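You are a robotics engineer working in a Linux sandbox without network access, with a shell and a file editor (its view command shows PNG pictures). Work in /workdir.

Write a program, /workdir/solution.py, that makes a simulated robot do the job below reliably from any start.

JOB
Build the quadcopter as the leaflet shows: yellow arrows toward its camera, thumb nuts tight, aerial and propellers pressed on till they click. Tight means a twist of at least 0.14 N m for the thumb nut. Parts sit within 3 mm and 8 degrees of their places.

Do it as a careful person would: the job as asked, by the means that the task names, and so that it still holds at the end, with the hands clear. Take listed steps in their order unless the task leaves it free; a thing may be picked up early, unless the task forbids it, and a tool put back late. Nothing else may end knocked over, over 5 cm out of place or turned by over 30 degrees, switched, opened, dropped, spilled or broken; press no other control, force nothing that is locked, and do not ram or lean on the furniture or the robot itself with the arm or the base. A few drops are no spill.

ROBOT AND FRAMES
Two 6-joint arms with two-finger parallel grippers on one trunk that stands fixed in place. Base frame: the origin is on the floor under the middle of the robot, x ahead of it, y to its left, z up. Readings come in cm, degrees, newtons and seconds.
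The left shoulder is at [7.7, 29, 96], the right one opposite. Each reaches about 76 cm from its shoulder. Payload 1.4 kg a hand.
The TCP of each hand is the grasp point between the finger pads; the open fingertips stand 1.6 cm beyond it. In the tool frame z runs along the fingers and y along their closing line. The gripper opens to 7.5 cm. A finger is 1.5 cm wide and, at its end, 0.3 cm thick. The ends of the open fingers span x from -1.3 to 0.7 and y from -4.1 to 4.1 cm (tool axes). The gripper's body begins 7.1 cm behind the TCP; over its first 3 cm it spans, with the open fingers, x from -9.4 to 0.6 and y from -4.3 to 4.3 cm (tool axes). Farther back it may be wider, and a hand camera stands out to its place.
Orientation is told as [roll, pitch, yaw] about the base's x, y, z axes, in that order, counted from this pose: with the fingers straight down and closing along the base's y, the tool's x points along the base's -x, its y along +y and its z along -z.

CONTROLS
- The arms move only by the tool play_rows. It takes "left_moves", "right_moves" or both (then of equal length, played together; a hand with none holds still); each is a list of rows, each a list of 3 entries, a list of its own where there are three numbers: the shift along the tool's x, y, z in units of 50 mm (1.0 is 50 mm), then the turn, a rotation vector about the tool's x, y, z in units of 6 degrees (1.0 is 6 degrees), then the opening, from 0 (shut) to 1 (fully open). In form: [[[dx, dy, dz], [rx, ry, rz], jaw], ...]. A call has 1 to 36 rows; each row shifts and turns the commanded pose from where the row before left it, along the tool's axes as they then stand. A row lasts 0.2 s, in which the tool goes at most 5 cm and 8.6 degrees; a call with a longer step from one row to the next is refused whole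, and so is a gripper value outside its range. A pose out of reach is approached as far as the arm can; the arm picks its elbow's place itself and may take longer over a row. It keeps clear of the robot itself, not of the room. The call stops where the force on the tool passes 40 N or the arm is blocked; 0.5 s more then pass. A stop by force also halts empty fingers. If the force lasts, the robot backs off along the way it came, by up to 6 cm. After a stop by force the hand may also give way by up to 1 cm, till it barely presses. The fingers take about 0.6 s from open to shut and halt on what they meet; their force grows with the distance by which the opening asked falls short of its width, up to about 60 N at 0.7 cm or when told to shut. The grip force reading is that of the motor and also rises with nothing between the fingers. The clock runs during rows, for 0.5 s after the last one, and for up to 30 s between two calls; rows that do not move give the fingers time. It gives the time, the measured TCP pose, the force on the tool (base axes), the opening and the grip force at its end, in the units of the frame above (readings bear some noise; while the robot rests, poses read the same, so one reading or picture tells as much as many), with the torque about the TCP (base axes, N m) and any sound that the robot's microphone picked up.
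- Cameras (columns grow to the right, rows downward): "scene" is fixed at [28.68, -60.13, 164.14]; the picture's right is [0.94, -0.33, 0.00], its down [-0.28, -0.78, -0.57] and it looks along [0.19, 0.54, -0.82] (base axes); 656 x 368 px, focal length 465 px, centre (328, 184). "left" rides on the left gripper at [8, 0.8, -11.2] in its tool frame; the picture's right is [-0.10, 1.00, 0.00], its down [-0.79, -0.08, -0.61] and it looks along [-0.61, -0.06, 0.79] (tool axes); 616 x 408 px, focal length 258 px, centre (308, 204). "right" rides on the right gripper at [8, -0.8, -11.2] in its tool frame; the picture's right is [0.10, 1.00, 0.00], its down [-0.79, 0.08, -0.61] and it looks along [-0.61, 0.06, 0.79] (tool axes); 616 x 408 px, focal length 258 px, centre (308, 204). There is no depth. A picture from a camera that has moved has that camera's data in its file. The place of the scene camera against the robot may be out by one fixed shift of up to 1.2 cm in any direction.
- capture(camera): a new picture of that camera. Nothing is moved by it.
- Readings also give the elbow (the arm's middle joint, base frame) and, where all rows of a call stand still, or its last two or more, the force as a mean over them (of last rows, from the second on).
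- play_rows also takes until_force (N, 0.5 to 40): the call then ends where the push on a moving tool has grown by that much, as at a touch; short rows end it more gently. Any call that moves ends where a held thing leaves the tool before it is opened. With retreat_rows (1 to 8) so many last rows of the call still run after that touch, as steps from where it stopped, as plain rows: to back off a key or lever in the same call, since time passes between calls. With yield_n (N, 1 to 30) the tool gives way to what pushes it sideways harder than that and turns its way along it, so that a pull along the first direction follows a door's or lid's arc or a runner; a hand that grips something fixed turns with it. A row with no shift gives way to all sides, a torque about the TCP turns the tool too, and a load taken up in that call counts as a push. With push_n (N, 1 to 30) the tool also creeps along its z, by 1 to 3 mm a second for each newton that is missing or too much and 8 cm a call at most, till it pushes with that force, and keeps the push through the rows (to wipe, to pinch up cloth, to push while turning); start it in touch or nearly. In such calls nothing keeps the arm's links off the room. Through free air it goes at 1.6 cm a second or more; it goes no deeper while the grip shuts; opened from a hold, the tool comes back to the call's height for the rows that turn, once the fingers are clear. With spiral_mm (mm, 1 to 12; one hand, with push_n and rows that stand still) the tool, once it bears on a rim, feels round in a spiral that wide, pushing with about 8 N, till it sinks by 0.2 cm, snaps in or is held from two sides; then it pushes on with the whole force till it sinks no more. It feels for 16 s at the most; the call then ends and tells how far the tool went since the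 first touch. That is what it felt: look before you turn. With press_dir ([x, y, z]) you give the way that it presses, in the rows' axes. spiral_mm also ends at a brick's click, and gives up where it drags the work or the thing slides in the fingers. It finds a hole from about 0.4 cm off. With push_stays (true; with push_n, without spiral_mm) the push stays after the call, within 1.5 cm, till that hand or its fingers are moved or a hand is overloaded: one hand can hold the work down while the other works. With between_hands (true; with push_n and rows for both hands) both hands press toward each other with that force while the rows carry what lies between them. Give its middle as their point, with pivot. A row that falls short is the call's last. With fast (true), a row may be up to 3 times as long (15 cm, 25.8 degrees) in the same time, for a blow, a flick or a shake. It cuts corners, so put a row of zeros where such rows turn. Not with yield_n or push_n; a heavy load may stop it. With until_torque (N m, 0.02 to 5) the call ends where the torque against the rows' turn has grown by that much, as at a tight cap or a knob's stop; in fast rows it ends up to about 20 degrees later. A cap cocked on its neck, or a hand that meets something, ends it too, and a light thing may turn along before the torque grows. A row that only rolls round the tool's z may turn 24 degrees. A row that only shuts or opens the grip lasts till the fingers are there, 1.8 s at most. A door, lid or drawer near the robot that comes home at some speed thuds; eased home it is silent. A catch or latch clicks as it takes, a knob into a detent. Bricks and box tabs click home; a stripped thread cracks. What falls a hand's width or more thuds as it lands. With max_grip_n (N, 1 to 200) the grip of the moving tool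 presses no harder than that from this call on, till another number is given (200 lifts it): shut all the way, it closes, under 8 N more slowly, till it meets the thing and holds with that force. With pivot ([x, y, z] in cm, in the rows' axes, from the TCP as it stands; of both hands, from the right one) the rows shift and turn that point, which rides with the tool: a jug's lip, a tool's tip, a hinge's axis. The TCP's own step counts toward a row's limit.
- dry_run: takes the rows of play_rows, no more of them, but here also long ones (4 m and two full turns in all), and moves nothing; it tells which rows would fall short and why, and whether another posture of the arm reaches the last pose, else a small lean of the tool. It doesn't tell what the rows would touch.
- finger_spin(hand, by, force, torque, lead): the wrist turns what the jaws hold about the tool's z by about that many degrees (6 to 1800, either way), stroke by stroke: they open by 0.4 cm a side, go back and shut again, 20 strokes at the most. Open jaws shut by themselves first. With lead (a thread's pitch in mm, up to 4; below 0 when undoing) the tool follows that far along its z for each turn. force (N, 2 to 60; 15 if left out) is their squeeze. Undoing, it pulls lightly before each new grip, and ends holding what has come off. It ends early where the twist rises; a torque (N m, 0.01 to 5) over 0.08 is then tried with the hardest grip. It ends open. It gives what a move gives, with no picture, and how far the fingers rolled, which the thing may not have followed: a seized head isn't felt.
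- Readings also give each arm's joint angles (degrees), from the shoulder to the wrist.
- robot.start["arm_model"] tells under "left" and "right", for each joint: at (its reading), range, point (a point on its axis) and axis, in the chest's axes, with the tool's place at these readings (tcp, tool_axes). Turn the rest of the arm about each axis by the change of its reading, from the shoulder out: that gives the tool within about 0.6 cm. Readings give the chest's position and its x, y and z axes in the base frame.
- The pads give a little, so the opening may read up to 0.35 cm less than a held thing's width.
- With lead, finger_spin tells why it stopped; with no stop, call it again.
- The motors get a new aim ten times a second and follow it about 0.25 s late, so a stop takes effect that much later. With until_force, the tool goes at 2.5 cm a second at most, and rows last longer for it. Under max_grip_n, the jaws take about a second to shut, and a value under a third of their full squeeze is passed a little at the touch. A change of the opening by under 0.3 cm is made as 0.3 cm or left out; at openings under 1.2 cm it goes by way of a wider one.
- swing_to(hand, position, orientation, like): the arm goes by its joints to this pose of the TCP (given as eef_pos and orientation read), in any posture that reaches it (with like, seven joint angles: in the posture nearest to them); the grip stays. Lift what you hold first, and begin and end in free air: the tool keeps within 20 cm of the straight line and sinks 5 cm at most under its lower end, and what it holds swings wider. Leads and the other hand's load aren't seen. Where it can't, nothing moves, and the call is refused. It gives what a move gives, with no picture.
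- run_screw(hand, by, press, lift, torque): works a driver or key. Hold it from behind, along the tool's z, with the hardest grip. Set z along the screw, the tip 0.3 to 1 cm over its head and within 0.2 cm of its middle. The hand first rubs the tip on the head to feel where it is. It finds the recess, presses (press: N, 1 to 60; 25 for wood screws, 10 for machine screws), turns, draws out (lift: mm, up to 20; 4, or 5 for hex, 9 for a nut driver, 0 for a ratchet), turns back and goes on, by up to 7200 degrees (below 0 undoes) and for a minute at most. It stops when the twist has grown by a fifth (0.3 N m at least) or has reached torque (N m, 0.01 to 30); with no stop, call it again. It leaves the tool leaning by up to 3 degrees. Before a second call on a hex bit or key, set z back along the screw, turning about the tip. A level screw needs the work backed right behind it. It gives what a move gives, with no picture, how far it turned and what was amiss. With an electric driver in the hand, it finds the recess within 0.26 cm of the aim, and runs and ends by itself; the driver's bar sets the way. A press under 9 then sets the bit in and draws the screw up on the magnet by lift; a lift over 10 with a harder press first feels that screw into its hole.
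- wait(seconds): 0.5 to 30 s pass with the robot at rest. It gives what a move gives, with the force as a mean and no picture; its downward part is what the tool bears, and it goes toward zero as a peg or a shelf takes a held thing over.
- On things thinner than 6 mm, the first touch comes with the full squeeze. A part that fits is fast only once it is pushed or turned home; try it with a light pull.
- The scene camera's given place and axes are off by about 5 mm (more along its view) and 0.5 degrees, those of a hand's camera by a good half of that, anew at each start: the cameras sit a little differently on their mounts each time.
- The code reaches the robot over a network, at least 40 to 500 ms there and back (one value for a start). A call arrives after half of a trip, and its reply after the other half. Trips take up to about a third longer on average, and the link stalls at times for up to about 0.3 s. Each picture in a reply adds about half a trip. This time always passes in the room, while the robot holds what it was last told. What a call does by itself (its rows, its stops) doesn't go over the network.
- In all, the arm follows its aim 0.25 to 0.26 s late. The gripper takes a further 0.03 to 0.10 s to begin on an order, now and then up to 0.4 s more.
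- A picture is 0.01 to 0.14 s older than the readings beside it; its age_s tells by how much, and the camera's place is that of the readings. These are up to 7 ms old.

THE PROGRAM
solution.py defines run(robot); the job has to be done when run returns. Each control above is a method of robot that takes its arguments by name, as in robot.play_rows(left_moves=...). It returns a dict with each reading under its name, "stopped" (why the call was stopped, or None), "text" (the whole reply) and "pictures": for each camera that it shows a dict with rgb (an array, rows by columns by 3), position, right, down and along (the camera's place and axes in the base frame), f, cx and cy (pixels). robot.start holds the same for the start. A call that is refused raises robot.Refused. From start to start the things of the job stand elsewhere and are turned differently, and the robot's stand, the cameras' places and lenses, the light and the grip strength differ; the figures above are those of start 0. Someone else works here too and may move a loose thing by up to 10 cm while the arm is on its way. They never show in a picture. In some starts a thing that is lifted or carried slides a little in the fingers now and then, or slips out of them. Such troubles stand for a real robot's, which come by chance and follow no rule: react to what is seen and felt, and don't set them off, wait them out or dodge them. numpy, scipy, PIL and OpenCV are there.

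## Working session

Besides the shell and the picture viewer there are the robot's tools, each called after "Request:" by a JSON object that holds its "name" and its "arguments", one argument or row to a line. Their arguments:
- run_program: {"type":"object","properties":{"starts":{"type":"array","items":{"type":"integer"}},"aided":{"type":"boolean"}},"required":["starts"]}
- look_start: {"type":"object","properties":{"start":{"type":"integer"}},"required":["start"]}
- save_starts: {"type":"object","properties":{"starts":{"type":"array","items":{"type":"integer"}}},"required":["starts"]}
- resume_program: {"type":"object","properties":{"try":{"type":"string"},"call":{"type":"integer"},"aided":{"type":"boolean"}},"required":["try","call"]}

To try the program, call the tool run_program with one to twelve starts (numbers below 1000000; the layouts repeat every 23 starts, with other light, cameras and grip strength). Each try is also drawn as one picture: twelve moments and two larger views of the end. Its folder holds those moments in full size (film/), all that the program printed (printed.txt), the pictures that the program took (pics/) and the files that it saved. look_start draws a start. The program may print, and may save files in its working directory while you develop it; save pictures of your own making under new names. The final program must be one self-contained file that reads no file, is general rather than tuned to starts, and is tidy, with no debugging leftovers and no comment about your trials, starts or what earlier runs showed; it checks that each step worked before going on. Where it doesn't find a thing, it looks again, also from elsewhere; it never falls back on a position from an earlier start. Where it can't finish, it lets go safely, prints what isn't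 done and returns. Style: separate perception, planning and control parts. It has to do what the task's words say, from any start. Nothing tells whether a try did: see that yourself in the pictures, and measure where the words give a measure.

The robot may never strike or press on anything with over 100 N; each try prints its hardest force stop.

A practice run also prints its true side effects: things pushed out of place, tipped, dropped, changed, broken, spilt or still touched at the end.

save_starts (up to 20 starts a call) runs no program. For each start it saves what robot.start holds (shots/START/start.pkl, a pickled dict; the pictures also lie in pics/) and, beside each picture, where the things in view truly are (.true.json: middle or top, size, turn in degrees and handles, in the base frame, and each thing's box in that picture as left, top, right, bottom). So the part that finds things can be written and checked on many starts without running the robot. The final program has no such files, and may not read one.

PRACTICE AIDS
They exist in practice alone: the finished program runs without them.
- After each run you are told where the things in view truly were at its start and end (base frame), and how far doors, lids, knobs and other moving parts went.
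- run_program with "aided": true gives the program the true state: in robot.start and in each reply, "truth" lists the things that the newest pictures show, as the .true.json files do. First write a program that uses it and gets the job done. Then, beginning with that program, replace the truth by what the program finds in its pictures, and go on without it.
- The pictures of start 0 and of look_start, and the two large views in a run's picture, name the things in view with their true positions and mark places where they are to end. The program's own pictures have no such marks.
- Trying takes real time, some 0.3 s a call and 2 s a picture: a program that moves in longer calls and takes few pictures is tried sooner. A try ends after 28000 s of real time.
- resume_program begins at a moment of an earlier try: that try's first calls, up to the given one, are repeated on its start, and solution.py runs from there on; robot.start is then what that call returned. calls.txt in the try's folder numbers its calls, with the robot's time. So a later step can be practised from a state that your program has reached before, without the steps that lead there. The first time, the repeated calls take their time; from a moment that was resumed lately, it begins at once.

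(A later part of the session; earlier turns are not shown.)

```bash
cd /workdir; sed -n 1,270p src/60_plan.py
```

```text
# =================================================================================== planning: room

def tool_pose(position, bearing, lean, spin=0.0):
    """The fingers lean from straight down toward a bearing, and are then spun about their own axis."""
    return moved(turn(Z, bearing) @ turn(Y, -np.asarray(lean)) @ pose(FINGERS_DOWN) @ turn(Z, spin), position)


def thinned(points, spacing):
    return points[np.unique(np.round(points / spacing), axis=0, return_index=True)[1]]


CAMERA = box((-1.5, 1.5), (-2.2, 2.2), (-2.6, 0.2), "dark").placed(shift(8, 0, -11.2) @ turn(Y, rad(-37.7)))
HAND = Shape([*PALM.solids, CAMERA, box((-2, 8.5), (-0.8, 0.8), (-13.3, -11.7), "dark"),
              rod(3.6, (-20, -13), "dark", at=(-4.4, 0), sides=8)], spacing=0.5)


def hand_clouds():
    """Points on the fingertips, the fingers and the rest of the hand, each with the side that it opens to."""
    finger = FINGERS[0]
    tip = finger.cloud[finger.cloud[:, 2] > -0.9]
    tip = np.vstack([finger.solids[0].corners, thinned(tip[tip[:, 2] < 1.2], 0.55), [(0, 0, 1.55), (0, 0.22, 1.55)]])
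    shank = thinned(finger.cloud[finger.cloud[:, 2] < -1.2], 1.2)
    rest = np.vstack([CAMERA.corners, thinned(HAND.cloud, 2.2)])
    pairs = [np.vstack([np.c_[points * [1, side, 1], np.full(len(points), side / 2)] for side in (1, -1)]) for points in (tip, shank)]
    return *pairs, np.c_[rest, np.zeros(len(rest))]


FINGERTIPS, SHANKS, HAND_BULK = hand_clouds()
# What stands round the mat, in its axes: the table, the leaflet behind the mat, and room for other things.
SURROUNDINGS = Shape([box((-21.5, 40), (-60, 60), (-1, TABLE_TOP - MAT_TOP), "white"), box((29, 40), (-60, 60), (0, 30), "white"),
                      Solid([(x, y, z) for x, z in ((21.5, 0), (40, 0), (29, 28), (40, 28)) for y in (-20, 20)], "white"),
                      *(box((-21, 40), (56 * side, 60 * side), (0, 10), "white") for side in (1, -1))], spacing=20)


class Relief:
    """The heights of bodies on a grid, once for each of three margins round them."""
    CELL, MARGINS, LOW, SIZE = 0.1, (1, 4, 10), np.array([15, -80]), (950, 1600)

    def __init__(self, bodies):
        self.heights = np.zeros((len(self.MARGINS), *self.SIZE), np.float32)
        for body in bodies:
            (i, j), patch = self._patch(body.shape, body.pose.tobytes())
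            field = self.heights[:, i:i + patch.shape[1], j:j + patch.shape[2]]
            np.maximum(field, patch[:, :field.shape[1], :field.shape[2]], out=field)

    @classmethod
    @functools.lru_cache(200)
    def _patch(cls, shape, packed_pose):
        """The first cell and the heights of the piece of the grid that one body covers."""
        at = moved(np.frombuffer(packed_pose).reshape(4, 4), np.r_[-cls.LOW, 0])
        cells = apply(at, shape.corners)[:, :2] / cls.CELL
        first = np.maximum(cells.min(0) - max(cls.MARGINS) - 1, 0).astype(int)
        heights = np.zeros(np.maximum(cells.max(0) + max(cls.MARGINS) + 2 - first, 1).astype(int), np.float32)
        normals = shape.normals @ at[:3, :3].T
        planes = np.split(np.c_[normals, shape.levels + normals @ at[:3, 3]], shape.starts[1:])
        for solid, own in zip(shape.solids, planes):
            corners, own = apply(at, solid.corners), own[own[:, 2] > 0.15]
            outline = cv2.convexHull(np.round(8 * (corners[:, :2] / cls.CELL - first - 0.5))[:, ::-1].astype(np.int32))
            i, j = np.nonzero(cv2.fillConvexPoly(np.zeros(heights.shape, np.uint8), outline, 1, shift=3))
            tops = (own[:, 3] - (np.c_[i, j] + first + 0.5) * cls.CELL @ own[:, :2].T) / own[:, 2]
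            heights[i, j] = np.maximum(heights[i, j], tops.min(1, initial=corners[:, 2].max()))
        discs = [cv2.getStructuringElement(cv2.MORPH_ELLIPSE, (2 * margin + 1,) * 2) for margin in cls.MARGINS]
        return first, np.array([cv2.dilate(heights, disc) for disc in discs])

    def gaps(self, poses, points, margins, widths=0.0):
        """For each margin and pose, the least height of the points over the relief.

        A fourth column of the points tells what share of the width they move along y.
        """
        points = np.c_[points[:, :3], np.ones(len(points)), points[:, 3:].sum(1)].T.astype(np.float32)
        rows = np.concatenate([poses[:, :3], poses[:, :3, 1:2] * np.reshape(widths, (-1, 1, 1))], 2).astype(np.float32)
        rows[:, :2, 3] -= self.LOW
        rows[:, :2] /= self.CELL
        gaps = np.zeros((len(margins), len(poses)))
        for first in range(0, len(poses), 1000):
            x, y, z = np.swapaxes(rows[first:first + 1000], 0, 1) @ points
            cells = x.astype(np.int32) * self.SIZE[1] + y.astype(np.int32)
            gaps[:, first:first + 1000] = [(z - self.heights[k].take(cells, mode="clip")).min(1) for k in margins]
        return gaps

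    def hand_cost(self, tools, widths, openings):
        """How tight it is for a hand to come straight down to these poses and shut; infinite where it would touch."""
        costs, rows = np.zeros(len(tools)), np.arange(len(tools))
        checks = [(FINGERTIPS, openings, (0, 1, 2), 0.12, 0.4), (HAND_BULK, openings, (2,), 0.4, 2),
                  (SHANKS, openings, (1, 2), 0.2, 0.6), (FINGERTIPS, widths, (0,), 0.12, 0.13)]
        for cloud, apart, margins, least, ample in checks:
            gaps = self.gaps(tools[rows], cloud, margins, apart[rows])
            costs[rows] += np.where(gaps[0] < least, np.inf, 0.5 * np.clip((ample - gaps) / (ample - least), 0, 1).sum(0))
            rows = rows[np.isfinite(costs[rows])]
        return costs

    def part_cost(self, kind, poses):
        """Infinite where a part that comes straight down to these poses would be too near to something."""
        return np.where(self.gaps(poses, kind.shape.cloud, [1])[0] > -0.1, 0, np.inf)


def reach_cost(chain, tools, rise=3.0):
    """How near to the arm's limits it is to be at these poses, and so far over them."""
    room = chain.room(tools)
    rows = room > 0.2
    room[rows] = np.minimum(room[rows], chain.room(moved(tools[rows], rise * Z)) + 0.2)
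    return np.where(room > 0.2, 0.35 * np.maximum(3 - room, 0), np.inf)


# ================================================================================== planning: grips

# A way to hold a part: the tool's pose and the point between the pads in the part's axes, the width
# there, the cost, and what it adds to the cost to fit the part with this grip.
Grip = collections.namedtuple("Grip", "pose site width cost fitting")
LEANS = [-45, -40, -30, -20, -10, 0, 10, 20, 30, 35, 40, 45, 50, 55, 60]


def handle(site, bearings, width, depths, leans=LEANS, cost=0.0, fitting=0.0, axes=np.eye(4)):
    """Grips on a site of a part, from bearings and with leans in degrees, and with the fingertips so far past it."""
    return [Grip(moved(axes @ tool_pose((0, 0, 0), rad(bearing), rad(lean)), site) @ shift(0.38 * max(depth, 0), 0, depth - 1.55),
                 site, width, cost + 1.2 * (max(depths) - depth), fitting + 0.3 * ((lean - 15) / 25) ** 2)
            for bearing in bearings for lean in leans for depth in depths]


def end_handle(site, width, depths, cost, pitch=0.0):
    """Grips that shut along a part's z, or so far off it, while it lies on its side."""
    return [grip for side in (1, -1) for grip in handle(site, (0, 180), width, depths, LEANS, cost, np.inf, turn(X, pitch + side * np.pi / 2))]


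def handles_of(kind):
    along, across, all_round, over = (0, 180), (90, 270), range(0, 360, 30), range(-140, 141, 5)
    if kind in (ORANGE_ARM, BLUE_ARM):
        return [*(grip for x, fitting in ((2.4, 0), (3.6, 0.4), (6.0, 2.5)) for grip in handle((x, 0, 0.45), along, 1.56, (0.45, 1.0), fitting=fitting)),
                *handle((-1, 0, 0.6), along, 1.62, (0.1, 0.4), cost=2, fitting=np.inf),
                *handle((MOTOR_OUT, 0, 1.75), all_round, 2.72, [0.2], LEANS[3:], 0.7, np.inf),
                *handle((MOTOR_OUT, 0, 1.9), across, 2.72, (0.4, 0.9), over[::2], 1, np.inf),
                *handle((MOTOR_OUT, 0, -0.9), across, 1.55, [0.4], range(-180, 180, 10), 1, np.inf)]
    if kind is POWER_BOARD:
        return [grip for bearing, width in zip(range(0, 360, 90), (3.22, 3.36) * 2) for back, cost in ((0, 0), (1.1, 0.7))
                for grip in handle(apply(turn(Z, rad(bearing)), (-back, 0, 1.05)), [bearing], width, (-0.1, 0.15, 0.5), cost=cost)]
    if kind is DECK:
        return [*(grip for x in (0, -1.5, 1.5) for grip in handle((x, 0, 1.15), along, 3.0, (0, 0.25, 0.55), cost=0.5 * abs(x))),
                *handle((0, 0, 1.15), across, 5.0, (0, 0.25, 0.55), cost=0.3),
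                *handle((-SOCKET_BACK, 0, 2.45), all_round, 1.52, (-0.1, 0.35), LEANS[5:], 0.8, 1.5)]
    if kind is SPACER:
        return handle((0, 0, 1.5), [0], 1.27, (0.2, 0.5, 0.8), over)
    if kind is NUT:
        return handle((0, 0, 0.8), [0], 2.1, (0, 0.2, 0.45), over)
    if kind is AERIAL:
        return [*handle((0, 0, 5.85), [0], 3.8, (0.5, 1.0, 1.4), over), *handle((0, 0, 1.45), [0], 1.24, (-0.1, 0.3), over, 1, np.inf),
                *handle((0, 0, 3.2), [0], 0.6, [0.4], over, 1.2, np.inf), *end_handle((0, 1.2, 6.03), 1.49, (0.1, 0.5), 1.2)]
    return [*handle((0, 0, 0.85), along, 1.57, (0.1, 0.3, 0.55)),
            *handle((0, 0, 1.35), across, 1.57, (-0.2, 0, 0.2, 0.4), range(-100, 101, 5), 0.5, 2.5),
            *end_handle((0, 0, 1), 2.0, (-0.1, 0.3), 1),
            *(grip for side in (1, -1) for grip in end_handle((2.6 * side, 0, 0.54), 0.2, (-0.1, 0.3), 2.5, side * BLADE_PITCH[kind.name]))]


# Rows of grips that can be used: the gripped part's pose, the grip's number, and the hand's pose, width and opening.
Options = collections.namedtuple("Options", "poses grips tools widths openings costs")


class Grips:
    """The ways of holding one kind of part. Its twins are the turns that leave it as it is."""
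    PLAY, LEAST_PLAY = 0.45, 0.25
    PLAY_COSTS = {LEAST_PLAY: 2.0, 0.5: 0.6, 0.85: 0.0, 1.4: 0.0}

    def __init__(self, kind):
        self.kind = kind
        self.poses, self.sites, self.widths, self.costs, self.fitting = map(np.array, zip(*handles_of(kind)))
        spins = turn(Z, rad(np.arange(0, 360, 15.0)))
        self.twins = (kind.symmetries[:, None] @ spins).reshape(-1, 4, 4) if kind.is_round else kind.symmetries

    def at(self, poses, costs=0.0, play=PLAY):
        """The grips from above on the part at each of these poses."""
        tools = poses[:, None] @ self.poses
        turns, grips = np.nonzero((tools[..., 2, 2] < -0.4) & (np.abs(tools[..., 2, 1]) < 0.6))
        costs = np.broadcast_to(costs, len(poses))[turns] + self.costs[grips]
        return Options(poses[turns], grips, tools[turns, grips], self.widths[grips], self.widths[grips] + 2 * play, costs)

    def loosely(self, at):
        """The grips on a part that lies so, with those that turn it a little as the fingers shut on it."""
        exact, rows = self.at(at @ self.twins), []
        sites, closing = apply(exact.poses, self.sites[exact.grips, None])[:, 0], exact.tools[:, :3, 1]
        slopes = np.arcsin(closing[:, 2])
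        for levelling, twist, play in itertools.product((0, 1), rad([0, 12, -12, 24, -24, 33, -33]), self.PLAY_COSTS):
            needed = (np.abs(slopes) > 0.04 * levelling - 1e-6) & (np.abs(slopes) < 0.5 + (1 - levelling)) & (play < 1 + 3 * abs(twist))
            step = turn(Z, twist, sites) @ turn(unit(np.cross(closing, Z)), -levelling * slopes, sites)
            costs = exact.costs + 4 * (abs(twist) + levelling * np.abs(slopes)) + self.PLAY_COSTS[play]
            option = Options(step @ exact.poses, exact.grips, step @ exact.tools, exact.widths, exact.widths + 2 * play, costs)
            rows.append([column[needed & (option.openings < 7.4)] for column in option])
        return Options(*map(np.concatenate, zip(*rows)))

    def lapsing(self, at):
        """The grips that leave a part so, with those from which it still has to tip back to its rest."""
        tilts = rad([0, 10, -10, 20, -20] if self.kind in PROPELLERS and at[2, 2] > 0.9 else [0])
        poses = at @ self.twins[:, None] @ shift(z=0.85 * np.abs(np.sin(tilts))) @ turn(X, tilts)
        return self.at(poses.reshape(-1, 4, 4), np.tile(3 * np.abs(tilts), len(self.twins)))

    def usable(self, found, at, relief):
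        """Those options in which the open hand gets past the relief, and past the part itself as it lies."""
        costs = found.costs + 3 * np.abs(found.tools[:, 2, 1])
        own = Relief([Body(self.kind.shape, at)])
        near, farther = own.gaps(found.tools, FINGERTIPS, (0, 1), found.openings)
        costs = np.where((near > 0.1) & (np.abs(found.tools[:, 2, 1]) < 0.45), costs + 0.6 * (farther < 0.1) + 2 * np.maximum(0.3 - near, 0), np.inf)
        rows = np.flatnonzero(np.isfinite(costs))
        costs[rows] += relief.hand_cost(found.tools[rows], found.widths[rows], found.openings[rows])
        rows = np.flatnonzero(np.isfinite(costs))
        costs[rows[own.gaps(found.tools[rows], SHANKS, [0], found.openings[rows])[0] < 0.1]] = np.inf
        return Options(*(column[np.isfinite(costs)] for column in found._replace(costs=costs)))


grips_of = functools.cache(Grips)


# ================================================================================== planning: moves

# Where a part is taken up: its pose as the shut fingers have it, and how far they must open before.
Taking = collections.namedtuple("Taking", "part pose opening")
# Where a part is let go: at its slot, or at a spot where it will come to this rest.
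Leaving = collections.namedtuple("Leaving", "pose slot rest")
# One pick and place. The grip is the tool's pose in the part's axes.
Move = collections.namedtuple("Move", "side grip width taking leaving cost")
STROKE_STEP = rad(7.5)


class Table:
    """For each hand and grip, the cheapest way to take up or to leave a part."""

    def __init__(self, kind):
        self.costs = np.full((len(SIDES), len(grips_of(kind).poses)), np.inf)
        self.ways = np.empty(self.costs.shape, object)

    def offer(self, hand, grips, costs, way):
        """Takes in rows of grips and costs; way gives what is to be kept for a row."""
        order = np.argsort(costs)
        for row in order[np.unique(grips[order], return_index=True)[1]]:
            if costs[row] < self.costs[hand, grips[row]]:
                self.costs[hand, grips[row]], self.ways[hand, grips[row]] = costs[row], way(row)


class Planner:
    """Finds the next move on a part's way to its slot, by free spots on the mat if need be.

    Ghosts are bodies that aren't there yet, but that a move should allow for.
    """
    MOVE_COST, CLEARING_COST = 3.0, 8.0

    def __init__(self, scene):
        self.scene, self.random, self.within_reach = scene, np.random.default_rng(0), set()

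    def fixed_relief(self, ghosts=()):
        scene = self.scene
        return Relief([scene.mat, Body(SURROUNDINGS, scene.mat.pose), *scene.holders, *scene.built, *ghosts])

    def loose_relief(self, *left_out):
        return Relief([body for body in self.scene.loose if body not in left_out])

    def next_move(self, steps):
        """The next move for these open slots of each step, or None if there is no way."""
        for part in self.scene.loose:
            if part not in self.within_reach:
                self.within_reach.add(part)
                move = self._shut_in(part, steps) and self._parking(part, steps, [])
                if move:
                    self.within_reach.remove(part)
                    return move
        farthest = max(slot.goal[0, 3] for slot in steps[0])
        for slots in ([slot for slot in steps[0] if slot.goal[0, 3] > farthest - 3], steps[0]):
            for kind in dict.fromkeys(slot.kind for slot in slots):
                takings = self._takings([part for part in self.scene.loose if part.kind is kind], kind, self.fixed_relief())
                leavings = self._fittings([slot for slot in slots if slot.kind is kind], [])
                if (takings.costs + leavings.costs).min() > takings.costs.min() + leavings.costs.min() + self.MOVE_COST:
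                    self._add_spots(kind, leavings, leavings, [])
```

```bash
cd /workdir; sed -n 271,520p src/60_plan.py
```

```text
                move = self._cleared(self._best(kind, takings, leavings), steps, [])
                if move:
                    return move
        return None

    def _ghosts(self, kind, steps):
        """The parts that will have been fitted when it is the turn of this kind."""
        before = itertools.takewhile(lambda slots: all(slot.kind is not kind for slot in slots), steps)
        return [Body(slot.kind.shape, slot.goal) for slots in before for slot in slots]

    def _shut_in(self, part, steps):
        """Whether a part will be hard to get at once those before it are fitted."""
        ghosts = self._ghosts(part.kind, steps)
        now, then = (self._takings([part], part.kind, self.fixed_relief(more), Relief([])).costs.min() for more in ([], ghosts))
        return then > now + self.MOVE_COST

    def _parking(self, part, steps, waiting):
        """A move that puts a part where it is out of the way of the drone and of the waiting moves."""
        kind, ghosts = part.kind, self._ghosts(part.kind, steps)
        slots = [slot for slots in steps for slot in slots if slot.kind is kind]
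        keep_clear = [Body(slot.kind.shape, slot.goal) for slot in steps[0]]
        for move in waiting:
            for at in (move.taking.pose, move.leaving.pose):
                keep_clear += [Body(shape, at @ move.grip) for shape in (HAND, *FINGERS)] + [Body(move.taking.part.shape, at)]
        spots = Table(kind)
        self._add_spots(kind, self._fittings(slots, ghosts), spots, ghosts, keep_clear)
        return self._cleared(self._best(kind, self._takings([part], kind, self.fixed_relief()), spots), steps, waiting)

    def _cleared(self, move, steps, waiting):
        """The move itself, or the one that takes away a loose part that is in its way."""
        if move is None:
            return None
        part = move.taking.part
        poses = np.array([move.taking.pose, move.leaving.pose])
        widths, openings = np.full(2, move.width), np.array([move.taking.opening, move.width + 2 * Grips.LEAST_PLAY])
        for other in self.scene.loose:
            if other is not part and norm(poses[:, :3, 3] - other.middle, axis=1).min() < 28:
                relief = Relief([other])
                if np.isinf(relief.hand_cost(poses @ move.grip, widths, openings).sum() + relief.part_cost(part.kind, poses[1:])[0]):
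                    waits = len(waiting) > 2 or any(other is earlier.taking.part for earlier in waiting)
                    return None if waits else self._parking(other, steps, waiting + [move])
        return move

    def _takings(self, parts, kind, fixed, loose=None):
        table, grips = Table(kind), grips_of(kind)
        for part in parts:
            found = grips.usable(grips.loosely(part.pose), part.pose, fixed)
            crowding = (loose or self.loose_relief(part)).hand_cost(found.tools, found.widths, found.openings)
            costs = found.costs + np.minimum(crowding, self.CLEARING_COST) + part.failures * self.random.uniform(0, 2, len(crowding))
            for hand, chain in enumerate(self.scene.chains):
                table.offer(hand, found.grips, costs + reach_cost(chain, found.tools),
                            lambda row: Taking(part, found.poses[row], found.openings[row]))
        return table

    def _fittings(self, slots, ghosts):
        kind = slots[0].kind
        table, grips, fixed, loose = Table(kind), grips_of(kind), self.fixed_relief(ghosts), self.loose_relief()
        spins = rad(np.arange(0, 360, 15.0) if kind.is_round or kind in PROPELLERS else np.zeros(1))
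        for slot in slots:
            askew = (kind in PROPELLERS) * 1.0 * (np.abs(np.sin(spins)) > 0.1)
            at = slot.goal
            found = grips.usable(grips.at(at @ turn(Z, spins), askew, Grips.LEAST_PLAY), at, fixed)
            crowding = loose.hand_cost(found.tools, found.widths, found.openings)
            costs = found.costs + np.minimum(crowding, self.CLEARING_COST) + grips.fitting[found.grips]
            for hand, chain in enumerate(self.scene.chains):
                table.offer(hand, found.grips, costs + reach_cost(chain, found.tools, slot.entry + 1.2),
                            lambda row: Leaving(found.poses[row], slot, None))
        return table

    def _add_spots(self, kind, goals, spots, ghosts, keep_clear=()):
        """Offers to the table of spots those from which further moves lead to the goals."""
        scene, layers = self.scene, []
        relief = self.fixed_relief([*ghosts, *scene.loose])
        crowded = Relief([*scene.holders, *scene.built, *scene.loose, *ghosts, *keep_clear])
        for rest in kind.rests[:kind.rests_on_mat]:
            steps = self._free_places(kind, rest, crowded)[:80 if kind.is_round else 300]
            if len(steps):
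                taking = self._spot_table(kind, True, rest, steps, relief)
                alike = kind not in PROPELLERS or rest[2, 2] < 0.9
                layers.append((rest, steps, taking[0], *(taking if alike else self._spot_table(kind, False, rest, steps, relief))))
        for rest, steps, taking, leaving, poses in layers * 4:
            onward = (taking + np.minimum(goals.costs, spots.costs)).min((1, 2)) + self.MOVE_COST + 1.5 * (rest[2, 2] < 0.9)
            totals = leaving + onward[:, None, None]
            for hand, (best, costs) in enumerate(zip(totals.argmin(0), totals.min(0))):
                spots.offer(hand, np.arange(len(best)), costs, lambda row: Leaving(poses(best[row], hand, row), None, steps[best[row]] @ rest))

    def _free_places(self, kind, rest, relief):
        """Random shifts and turns that bring a part from its rest to where it lies free on the mat."""
        places = apply(self.scene.mat.pose, self.random.uniform([-17, -40, 0], [12, 40, 0], (3000, 3)))
        steps = shift(*places.T[:2]) @ turn(Z, self.random.uniform(-np.pi, np.pi, len(places)))
        corners = apply(steps @ rest, kind.shape.corners[::4])
        steps = steps[beyond_mat(self.scene.mat, corners.reshape(-1, 3)).reshape(len(steps), -1).max(1) < -1]
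        return steps[relief.gaps(moved(steps @ rest, -MAT_TOP / 2 * Z), thinned(kind.shape.cloud, 0.8), [2])[0] > 0]

    def _spot_table(self, kind, taking, rest, steps, relief):
        """The cost for each spot, hand and grip, and a function that gives the pose of the part gripped so."""
        grips, middle = grips_of(kind), shift(*self.scene.mat.pose[:2, 3])
        at = middle @ rest
        found = grips.usable(grips.at(at @ grips.twins) if taking else grips.lapsing(at), at, Relief([self.scene.mat]))
        steps = steps @ inverse(middle)
        tools = steps[:, None] @ found.tools
        reach = np.array([reach_cost(chain, tools.reshape(-1, 4, 4)).reshape(tools.shape[:2]) for chain in self.scene.chains])
        spots, rows = np.nonzero(np.isfinite(reach).any(0))
        room = relief.hand_cost(tools[spots, rows], found.widths[rows], found.openings[rows]) + found.costs[rows]
        table = np.full((len(steps), len(SIDES), len(grips.poses)), np.inf)
        chosen = np.zeros(table.shape, int)
        for hand, costs in enumerate(room + reach[:, spots, rows]):
            order = np.argsort(-costs)
            cells = spots[order], hand, found.grips[rows[order]]
            table[cells], chosen[cells] = costs[order], rows[order]
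        return table, lambda spot, hand, grip: steps[spot] @ found.poses[chosen[spot, hand, grip]]

    def stroke(self, nut):
        """The hand that can make the longest clockwise sweep round a nut on its post, and its poses on the way."""
        grips, relief = grips_of(NUT), Relief([*(body for body in self.scene.built if body is not nut), *self.scene.loose])
        upright = grips.poses[grips.poses[:, 2, 2] < -0.5][:, None]
        bearings = np.arange(0, -2 * np.pi, -STROKE_STEP)
        tools = shift(*nut.middle - NUT_TALL / 2 * Z) @ turn(Z, bearings) @ upright
        flat, sweeps = tools.reshape(-1, 4, 4), []
        widths = np.full(len(flat), grips.widths[0])
        room = relief.hand_cost(flat, widths, widths + 2 * Grips.LEAST_PLAY) + 1.5 * (flat[:, 2, 3] - flat[:, 2, 3].min())
        for side, chain in zip(SIDES, self.scene.chains):
            costs = (room + reach_cost(chain, flat, 1.5)).reshape(tools.shape[:2])
            totals = np.zeros(costs.shape)
            for length in range(1, len(bearings) // 3):
                totals += np.roll(costs, 1 - length, 1)
                grip, first = np.unravel_index(totals.argmin(), totals.shape)
                merit = np.log(length) - 0.25 * totals[grip, first] / length
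                sweeps.append((merit, side, np.roll(tools[grip], -first, 0)[:length]))
        return max(sweeps, key=lambda sweep: sweep[0])[1:]

    @staticmethod
    def _best(kind, takings, leavings):
        totals, grips = takings.costs + leavings.costs, grips_of(kind)
        best = hand, grip = np.unravel_index(totals.argmin(), totals.shape)
        if np.isfinite(totals[best]):
            return Move(SIDES[hand], grips.poses[grip], grips.widths[grip], takings.ways[best], leavings.ways[best], totals[best])
        return None


# ================================================================================= planning: routes

# Balls round the hand and the wrist: x, y, z and radius in the tool's axes.
HAND_BALLS = np.array([(0, 0, 0, 1.9), (-1, 2.5, -1, 2.7), (-1, -2.5, -1, 2.7), (-3, 0, -4.5, 5.2), (-4.4, 0, -8, 6),
                       (-4.4, 0, -13, 4), (-4.4, 0, -17, 5), (8.6, 0, -12, 2.7), (3.5, 0, -12.5, 2.2)])
FOREARM_RADIUS, ARMS_APART = 4.5, 4.0
# Left hand's stations for the survey: x, y, z, and bearing, lean and spin in degrees.
SURVEY = [(60, 40, 92, -30, 30, 45), (54, 48, 88, -30, 15, 45), (48, 48, 88, 0, 0, 90), (36, 48, 88, -30, 30, 0),
          (42, 32, 88, 30, 15, -45), (60, 32, 92, 30, 30, 0), (54, 24, 92, 0, 15, 0), (42, 24, 88, 0, -10, 0),
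          (36, 0, 92, 0, 15, 0), (48, 0, 92, -30, 15, 90), (54, 8, 92, -30, 15, 90), (60, 24, 92, -30, 15, 90)]


def survey_stations(side):
    """The right hand goes round the mirrored stations half a round later, which keeps the hands apart."""
    stations = np.array(SURVEY, float)
    if side == "right":
        stations = np.roll(stations * [1, -1, 1, -1, 1, -1], len(stations) // 2, axis=0)
    return tool_pose(stations[:, :3], *rad(stations[:, 3:].T))


def home_pose(chain):
    return tool_pose((44, 40 * chain.sign, 96), 0, rad(15))


def aside_pose(chain):
    return tool_pose((30, 48 * chain.sign, 100), 0, rad(15))


def paced(route, speed=1.0):
    """Thins a dense route out to one pose a row, easing in and out."""
    shifts = norm(np.diff(route[:, :3, 3], axis=0), axis=1) / 4.0
    turns = norm(rotvec(inverse(route[:-1]) @ route[1:]), axis=1) / rad(8)
    effort = np.r_[0, np.cumsum(np.maximum(shifts, turns))] / speed
    count = math.ceil(effort[-1] + 1.9)
    rates = np.minimum(np.minimum(np.arange(1, count + 1) * 0.35, (np.arange(count, 0, -1) - 0.6) * 0.35), 1)
    return route[np.minimum(np.searchsorted(effort, np.cumsum(rates) / rates.sum() * effort[-1]), len(route) - 1)]


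def route_between(chain, start, goal, relief, load):
    """Rows of poses from start to goal: straight up, over the relief by even turns of the joints, straight down.

    The load holds the points of what is carried, in the tool's axes.
    """
    points = np.vstack([FINGERTIPS, SHANKS, HAND_BULK, np.c_[load, np.zeros(len(load))]])
    for level in np.arange(min(start[2, 3], goal[2, 3]), MAT_TOP + 30, 1.5):
        ends = np.array([moved(at, max(level - at[2, 3], 0) * Z) for at in (start, goal)])
        swing = chain.true_tool(np.linspace(*chain.joints_for(chain.reachable(ends)), 120))
        away = np.minimum(*(norm(swing[:, :3, 3] - at[:3, 3], axis=1) + 5 * angle_between(swing[:, :3, 0], at[:3, 0]) for at in ends))
        gaps = np.minimum(*(relief.gaps(swing, points, [2], width)[0] for width in (0, 7.5)))
        if np.all(gaps > np.minimum(1 + 0.5 * away, 3)):
            break
    rise, descent = chain.reachable(blend(start, ends[0], 40)), chain.reachable(blend(ends[1], goal, 40))
    return paced(np.concatenate([[start], rise, swing[1:-1], descent]))


def arm_balls(chain, tools):
    """Balls round the forearm and the hand for each of these poses."""
    points = apply(chain.placement(), chain.forward(chain.joints_for(tools))[1])
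    forearm = points[:, 2:3] + np.linspace(0, 1, 5)[:, None] * (points[:, 3:4] - points[:, 2:3])
    return np.concatenate([apply(tools, HAND_BALLS[:, :3]), forearm], 1), np.r_[HAND_BALLS[:, 3], [FOREARM_RADIUS] * 5]


def arm_gaps(chain, tools, other_chain, other_tools):
    """The gap between the two arms for each pair of their poses."""
    (a, radii), (b, other_radii) = arm_balls(chain, tools), arm_balls(other_chain, other_tools)
    distances = cdist(a.reshape(-1, 3), b.reshape(-1, 3)).reshape(*a.shape[:2], *b.shape[:2])
    return (distances - radii[:, None, None] - other_radii).min((1, 3))


def staggered(chains, routes):
    """The two routes with one of them delayed as little as keeps the arms apart, or None if nothing does."""
    gaps = arm_gaps(chains[0], routes[0], chains[1], routes[1])
    clear = ndimage.minimum_filter(gaps, 3, mode="nearest") >= min(ARMS_APART, gaps[0, 0] - 0.7, gaps[-1, -1] - 0.7)
    lengths = np.array(gaps.shape)
    delays = [np.array([max(-k, 0), max(k, 0)]) for k in range(-lengths[1] - 1, lengths[0] + 2)]
    for delay in sorted(delays, key=lambda delay: ((lengths + delay).max(), delay.sum())):
        rows = np.clip(np.arange((lengths + delay).max())[:, None] - delay, 0, lengths - 1)
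        if clear[rows[:, 0], rows[:, 1]].all():
            return [route[own] for route, own in zip(routes, rows.T)]
    return None


def watch_pose(chain, present, point, other_chain, other_tools, other_width, relief, built):
    """A pose from which an idle hand's camera sees a point well, and from the side of the other hand's view."""
    random, count = np.random.default_rng(0), 5000
    bearings = heading(point - chain.foot) + random.uniform(-1.3, 1.3, count)
    lenses = tool_pose((0, 0, 0), bearings, random.uniform(-0.2, 0.9, count), random.uniform(-1.5, 1.5, count)) @ chain.mount
    sights = (lenses[:, :3, :3] @ unit(random.uniform([-0.75, -0.5, 1], [0.75, -0.22, 1], (count, 3)))[..., None])[..., 0]
    distances = random.uniform(15, 30, count)
    lenses[:, :3, 3] = point - distances[:, None] * sights
    tools, own_sight = lenses @ inverse(chain.mount), unit(point - (other_tools[0] @ other_chain.mount)[:3, 3])
    sideways = unit(np.cross(own_sight, Z))
    merits = np.abs(sights @ sideways) + 0.3 * (1 + sights[:, 2]) - distances / 25 - norm(tools[:, :3, 3] - present[:3, 3], axis=1) / 150
    rows = np.flatnonzero((chain.room(tools) > 2) & (sights[:, 2] < -0.2) & (sights[:, 2] > -0.8))
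    rows = rows[relief.gaps(tools[rows], np.vstack([FINGERTIPS, HAND_BULK]), [2], 7.5)[0] > 3]
    rows = rows[arm_gaps(chain, tools[rows], other_chain, other_tools).min(1) > ARMS_APART + 3] if len(rows) else rows
    if not len(rows):
        return None
    marks = point + np.array([(0.7 * a, 0.7 * b, z) for a, b in CORNERS for z in (0, 1)] + [(0, 0, 0.2)] * 4)
    eyes = np.repeat(lenses[rows, :3, 3], len(marks), 0)
    towards = np.tile(marks, (len(rows), 1)) - eyes
    hidden = np.zeros(len(eyes), bool)
    fingers = [Body(shape, other_tools[0] @ shift(y=side * other_width / 2)) for shape, side in zip(FINGERS, (1, -1))]
    for body in [Body(HAND, other_tools[0]), *fingers, *built]:
        hidden |= body.shape.cast(apply(inverse(body.pose), eyes), unit(towards) @ body.pose[:3, :3])[0] < norm(towards, axis=1) - 0.9
    return tools[rows[np.argmax(merits[rows] - 2 * hidden.reshape(len(rows), -1).mean(1))]]
```

```bash
cd /workdir; cat src/70_control.py src/80_job.py
```

```text
# ==================================================================================== control: arms

FULL_OPENING = 7.5


def twist_between(a, b):
    """The shift and the rotation vector from pose a to pose b, in the base frame."""
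    return np.r_[b[:3, 3] - a[:3, 3], rotvec(b[:3, :3] @ a[:3, :3].T)]


def twisted(at, twist):
    return pose(Rotation.from_rotvec(twist[3:]).as_matrix() @ at[:3, :3], at[:3, 3] + twist[:3])


class Hand:
    """One arm: its newest readings, what it was last told, and the part that it holds.

    Each joint stays behind its command by its friction, in the sense of its last turn, and by its sag.
    """
    FRICTION = rad([0.06, 0.42, 0.1, 0.1, 0.12, 0.09])
    STIFFNESS = np.array([8000, 8000, 8000, 1000, 1000, 1000])  # N cm for each radian

    def __init__(self, start, side):
        self.side, self.chain, self.opening, self.stance = side, Chain(start, side), FULL_OPENING, None
        self.take(start)
        self.command, self.sag = self.stance.read, np.zeros(6)
        self.held = self.grip = None

    @property
    def tool(self):
        return self.stance.tool

    @property
    def part_pose(self):
        return self.tool @ self.held.pose

    def take(self, reply):
        side, fix = self.side, self.stance.fix if self.stance else np.eye(4)
        self.stance = Stance(self.chain, read_pose(reply, side), read_joints(reply, side), reply[side + "_width"], fix)
        self.force, self.moment = np.array(reply[side + "_ft_force"]), np.array(reply[side + "_moment"])

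    def hold_belief(self, spread):
        """That the held part lies flat and midway between the pads, and may have slid so far along them."""
        slid = self.held.pose @ self.grip
        mean = nudge(offset(np.eye(4), slid) * [1, 0, 1, 0, 1, 0]) @ inverse(self.grip)
        return self.held.belief((spread, 0.05, spread), (1.2, 15 * spread, 1.2), mean)

    def commands_for(self, route):
        """The poses to tell the arm so that its tool truly follows the route."""
        return self.chain.command_for(route @ inverse(self.stance.fix))

    def led(self, route, loads=0.0):
        """The commands for a route that make up for sag and friction, and for what the tool is to exert.

        A load is a force and a torque about the TCP, in N and N cm.
        """
        commands, out = self.commands_for(route), []
        expected, sense = self.chain.solve(self.stance.read)[0], np.zeros(6)
        for command, joints, load in zip(commands, self.chain.solve(commands)[0], np.broadcast_to(loads, (len(route), 6))):
            sense = np.clip(sense + (joints - expected) / (0.2 * self.FRICTION), -1, 1)
            rates, expected = self.chain.jacobian(joints), joints
            ahead = joints + self.sag + sense * self.FRICTION + load @ rates / self.STIFFNESS
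            out.append(self.chain.forward(ahead)[0] @ inverse(self.chain.forward(joints)[0]) @ command)
        return out

    def learn(self, before, commands):
        """Takes in how far the joints have come to rest from where a free move should have left them."""
        expected = self.chain.solve(before)[0]
        for joints in self.chain.solve(np.array(commands))[0] - self.sag:
            expected = np.clip(expected, joints - self.FRICTION, joints + self.FRICTION)
        self.sag += 0.75 * np.clip(expected - self.chain.solve(self.stance.read)[0], -rad(1.5), rad(1.5))


class Rig:
    """Sends rows to both hands, takes pictures and keeps the readings."""
    ROWS = 36

    def __init__(self, robot):
        self.robot, self.sounds = robot, ""
        self.hands = [Hand(robot.start, side) for side in SIDES]

    def other(self, hand):
        return self.hands[hand is self.hands[0]]

    def play(self, moves, free=False, **options):
        """Plays lists of (commanded pose, opening) for one hand or both; tells why it was stopped, if it was."""
        before = {hand: hand.stance.read for hand in moves}
        rows = {hand.side: self._rows(hand, steps) for hand, steps in moves.items()}
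        count = max(map(len, rows.values()))
        for own in rows.values():
            own += [[[0, 0, 0], [0, 0, 0], own[-1][2]]] * (count - len(own))
        size = math.ceil(count / math.ceil(count / self.ROWS))
        for first in range(0, count, size):
            self.reply = self.robot.play_rows(**{side + "_moves": own[first:first + size] for side, own in rows.items()}, **options)
            for hand in self.hands:
                hand.take(self.reply)
            if self.reply["stopped"]:
                for hand in moves:
                    hand.command = hand.stance.read
                return self.reply["stopped"]
        for hand, steps in moves.items() if free else []:
            hand.learn(before[hand], [command for command, _ in steps])
        return None

    @staticmethod
    def _rows(hand, steps):
        rows = []
        for target, opening in steps:
            way = offset(hand.command, target)
            for command in blend(hand.command, target, max(1, math.ceil(max(norm(way[:3]) / 4.9, norm(way[3:]) / rad(8.5))))):
                step = offset(hand.command, command)
                rows.append([(step[:3] / 5).tolist(), (step[3:] / rad(6)).tolist(), float(min(opening / FULL_OPENING, 1))])
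                hand.command, hand.opening = command, opening
        return rows

    def follow(self, routes):
        """Moves hands along routes through free air; each ends with its opening."""
        moves = {}
        for hand, (route, opening) in routes.items():
            hand.stance.fix = np.eye(4)
            commands = hand.commands_for(route)
            moves[hand] = [(command, hand.opening if k < 2 else opening) for k, command in enumerate([*commands, commands[-1]])]
        return self.play(moves, free=True)

    def trace(self, hand, route, loads=0.0, free=False, **options):
        """Leads a hand along a short route, a pose a row."""
        return self.play({hand: [(command, hand.opening) for command in hand.led(np.array(route), loads)]}, free, **options)

    def glide(self, hand, target, speed=0.8, free=True):
        """Moves a hand straight to a near target, by up to so many cm a row and easing out."""
        way = twist_between(hand.tool, target)
        count = math.ceil(max(norm(way[:3]), 12 * norm(way[3:])) / speed + 1.2)
        shares = 1 - (1 - np.arange(1, count + 1) / count) ** 1.6
        return self.trace(hand, [twisted(hand.tool, share * way) for share in shares], free=free)

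    def settle(self, hand, target, level=0.06, height=0.12, tries=4):
        """Glides to a target till the readings put the TCP that near to it; tells whether they do."""
        for attempt in range(tries + 1):
            miss = twist_between(hand.tool, target)
            if norm(miss[:2]) < level and abs(miss[2]) < height and norm(miss[3:]) < rad(0.6):
                return True
            if attempt == tries or self.glide(hand, target):
                return False

    def press(self, hand, poses, forces, at=(0, 0, 0), **options):
        """Takes the held part through these poses while this point of it presses down with these forces."""
        tools = np.array(poses) @ inverse(hand.held.pose)
        lever = apply(poses[-1], at) - tools[-1, :3, 3]
        return self.trace(hand, tools, np.reshape(forces, (-1, 1)) * np.r_[-Z, np.cross(lever, -Z)], **options)

    def set_opening(self, hand, opening, **options):
        self.play({hand: [(hand.command, opening)] * (1 if opening else 4)}, **options)

    def look(self, *hands):
        stances = {hand.side: hand.stance for hand in self.hands}
        return [View(self.robot.capture(camera=hand.side)["pictures"][hand.side], hand.side, stances) for hand in hands]


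# ================================================================================= control: the job

class Builder:
    """Carries the planner's moves out, and checks each of them in the pictures and the readings."""
    HOVER = 3.0

    def __init__(self, robot):
        self.rig = Rig(robot)
        self.scene = self.planner = None
        self.steps = []

    # ---------------------------------------------------------------------------- getting about

    def relief(self):
        return self.planner.fixed_relief(self.scene.loose) if self.scene else Relief([])

    def travel(self, hand, goal, opening, other_goal=None):
        """Takes a hand to a pose through free air, and the other one to its goal, or else out of the way."""
        other, relief = self.rig.other(hand), self.relief()

        def route(own, start, end):
            load = apply(own.held.pose, own.held.shape.cloud) if own.held else np.zeros((0, 3))
            return start[None] if start is end else route_between(own.chain, start, end, relief, load)

        if other_goal is None:
            roomy = arm_gaps(hand.chain, route(hand, hand.tool, goal), other.chain, other.tool[None]).min() > 3 * ARMS_APART
            other_goal = other.tool if roomy else home_pose(other.chain)
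        for by_way_of in ([], [(hand.tool, aside_pose(other.chain))], [(aside_pose(hand.chain), aside_pose(other.chain))]):
            stops = [(hand.tool, other.tool), *by_way_of, (goal, other_goal)]
            legs = [staggered([hand.chain, other.chain], [route(hand, a[0], b[0]), route(other, a[1], b[1])])
                    for a, b in zip(stops, stops[1:])]
            if all(legs):
                own, others = map(np.concatenate, zip(*legs))
                moves = {hand: (own, opening)} | ({other: (others, FULL_OPENING)} if np.ptp(others, axis=0).any() else {})
                return not self.rig.follow(moves)
        return False

    def look(self, *hands):
        views = self.rig.look(*hands)
        self.scene.balance(views)
        return views

    def survey(self):
        """Pictures of the whole mat from both hands."""
        views, (left, right) = [], self.rig.hands
        for goals in zip(*map(survey_stations, SIDES)):
            self.travel(left, goals[0], FULL_OPENING, goals[1])
            views += self.rig.look(left, right)
        return views

    def search(self):
        views = self.survey()
        self.scene.balance(views)
        self.scene.search(views)

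    # ---------------------------------------------------------------------------------- handling

    def take(self, hand, move):
        """Grips the move's part and lifts it; tells whether the hand then holds it."""
        part, rig, scene = move.taking.part, self.rig, self.scene
        grasp, expected = inverse(part.pose) @ move.taking.pose @ move.grip, part.pose
        self.travel(hand, moved(part.pose @ grasp, self.HOVER * Z), move.taking.opening)
        views = self.look(hand)
        if scene.refit(part, views, 0.35) < 0.12:
            scene.loose.remove(part)
            return False
        if not part.kind.alike(part.pose, expected, 0.5, 8):
            return False
        rig.glide(hand, moved(part.pose @ grasp, 1.6 * Z))
        views += self.look(hand)
        scene.refit(part, views, 0.15)
        rig.settle(hand, moved(part.pose @ grasp, 1.4 * Z), 0.25 * (move.taking.opening - move.width), 0.5, 2)
        rig.glide(hand, moved(part.pose @ grasp, 0.1 * Z), 0.5)
        rig.settle(hand, part.pose @ grasp, 0.12, 0.13, 3)
        miss = offset(hand.tool, part.pose @ grasp) * [1, 0, 1, 0, 1, 0]
        rig.set_opening(hand, 0)
        if abs(hand.stance.width - move.width + 0.1) > 0.35:
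            part.failures += 1
            rig.set_opening(hand, move.taking.opening)
            rig.glide(hand, moved(hand.tool, self.HOVER * Z))
            return False
        scene.loose.remove(part)
        hand.held, hand.grip = Body(part.shape, nudge(miss) @ inverse(move.grip), hand.side, part.kind), move.grip
        scene.carried.append(hand.held)
        rig.glide(hand, moved(hand.tool, self.HOVER * Z), 1.2)
        Fit(self.look(hand), scene.bodies, Unknowns({hand.held: hand.hold_belief(0.2)}, [], [])).run(10, 6, 3)
        return True

    def let_go(self, hand, play):
        """Opens the fingers and lifts the hand off the part; returns the part as it was last held."""
        part = Body(hand.held.shape, hand.part_pose, kind=hand.held.kind)
        self.scene.carried.remove(hand.held)
        hand.held = None
        self.rig.trace(hand, [hand.tool])
        self.rig.set_opening(hand, hand.stance.width + 0.1 + 2 * play)
        self.rig.glide(hand, moved(hand.tool, self.HOVER * Z))
        return part

    def put_down(self, hand, leaving):
        tool = leaving.pose @ inverse(hand.held.pose)
        self.travel(hand, moved(tool, self.HOVER * Z), 0)
        self.rig.glide(hand, moved(tool, 0.5 * Z))
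        self.rig.settle(hand, moved(tool, 0.05 * Z), 0.25, 0.12, 2)
        part = self.let_go(hand, Grips.PLAY)
        part.pose = leaving.rest
        self.scene.loose.append(part)
        if self.scene.refit(part, self.look(hand), 0.4) < 0.12:
            self.scene.loose.remove(part)

    def align(self, hand, spread):
        """Measures with both cameras how the held part lies in the hand and stands to the drone."""
        views = self.look(*self.rig.hands)
        return self.scene.measure({hand.held: hand.hold_belief(spread)}, views, round(3 + 30 * spread), 5, 3)[0]

    def bring(self, hand, leaving):
        """Takes the held part to just over its slot, with the other hand's camera looking on."""
        slot, other = leaving.slot, self.rig.other(hand)
        tools = moved(leaving.pose @ inverse(hand.held.pose), np.array([slot.entry + 1.2, 0, slot.entry + 5])[:, None] * Z)
        point = apply(leaving.pose, slot.entry * Z)
        watch = watch_pose(other.chain, other.tool, point, hand.chain, tools, hand.stance.width, self.relief(), self.scene.built)
        self.travel(hand, moved(tools[0], 1.0 * Z), 0, watch)
        self.rig.glide(hand, tools[0])

    def engage(self, hand, leaving):
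        """Lowers the held part on to its post or into its socket; tells whether it has gone in."""
        rig, mouth = self.rig, moved(leaving.pose, leaving.slot.entry * Z)

        def sunk():
            return mouth[2, 3] - hand.part_pose[2, 3] > min(0.35, leaving.slot.entry / 3)

        self.align(hand, 0.25)
        for attempt in range(3):
            rig.glide(hand, moved(mouth, 0.4 * Z) @ inverse(hand.held.pose))
            self.align(hand, 0.1)
            rig.settle(hand, moved(mouth, 0.25 * Z) @ inverse(hand.held.pose), 0.07, 0.15, 2)
            rig.press(hand, moved(mouth, np.array([0.1, 0, 0, 0, 0])[:, None] * Z), [0, 0, 1, 2, 3])
            turns = np.linspace(0, 6 * np.pi, 28)[1:]
            spiral = 0.35 * (turns / turns[-1])[:, None] * np.c_[np.cos(turns), np.sin(turns), 0 * turns]
            for part in np.split(spiral, 3):
                if not sunk():
                    rig.press(hand, moved(mouth, part), 3)
            if sunk():
                return True
            rig.trace(hand, [hand.tool])
            rig.glide(hand, moved(hand.tool, 0.6 * Z), free=False)
        return False

    def lower(self, hand, leaving):
        """Slides the part down to its seat; tells whether it has come there."""
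        for force in (2, 3, 4, 5):
            height = hand.part_pose[2, 3] - leaving.pose[2, 3]
            heights = np.r_[np.arange(height, 0.8, -0.5), np.arange(min(height, 0.8), 0, -0.25), 0, 0]
            self.rig.press(hand, moved(leaving.pose, heights[:, None] * Z), np.r_[np.full(len(heights) - 1, force - 2), force])
            if hand.part_pose[2, 3] - leaving.pose[2, 3] < 0.2:
                return True
        return False

    def fit(self, hand, leaving):
        slot = leaving.slot
        self.bring(hand, leaving)
        if self.engage(hand, leaving):
            self.lower(hand, leaving)
        part = self.let_go(hand, Grips.LEAST_PLAY)
        self.scene.built.append(part)
        self.scene.measure({part: part.belief(0.2, 3)}, self.look(*self.rig.hands), 10, 5, 3)
        slot.part = part
        return True

    # ------------------------------------------------------------------------------------ the job

    def begin(self):
        self.scene = Scene(self.survey(), {hand.side: hand.chain for hand in self.rig.hands})
        self.planner, self.steps = Planner(self.scene), leaflet_steps(self.scene.built[0])

    def open_steps(self):
        return [slots for slots in ([slot for slot in step if not slot.part] for step in self.steps) if slots]

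    def advance(self):
        if any(map(self.scene.missing, LOOSE_KINDS)):
            self.search()
        move = self.planner.next_move(self.open_steps())
        if move is None:
            return False
        hand = self.rig.hands[SIDES.index(move.side)]
        if self.take(hand, move):
            (self.fit if move.leaving.slot else self.put_down)(hand, move.leaving)
        return True
```

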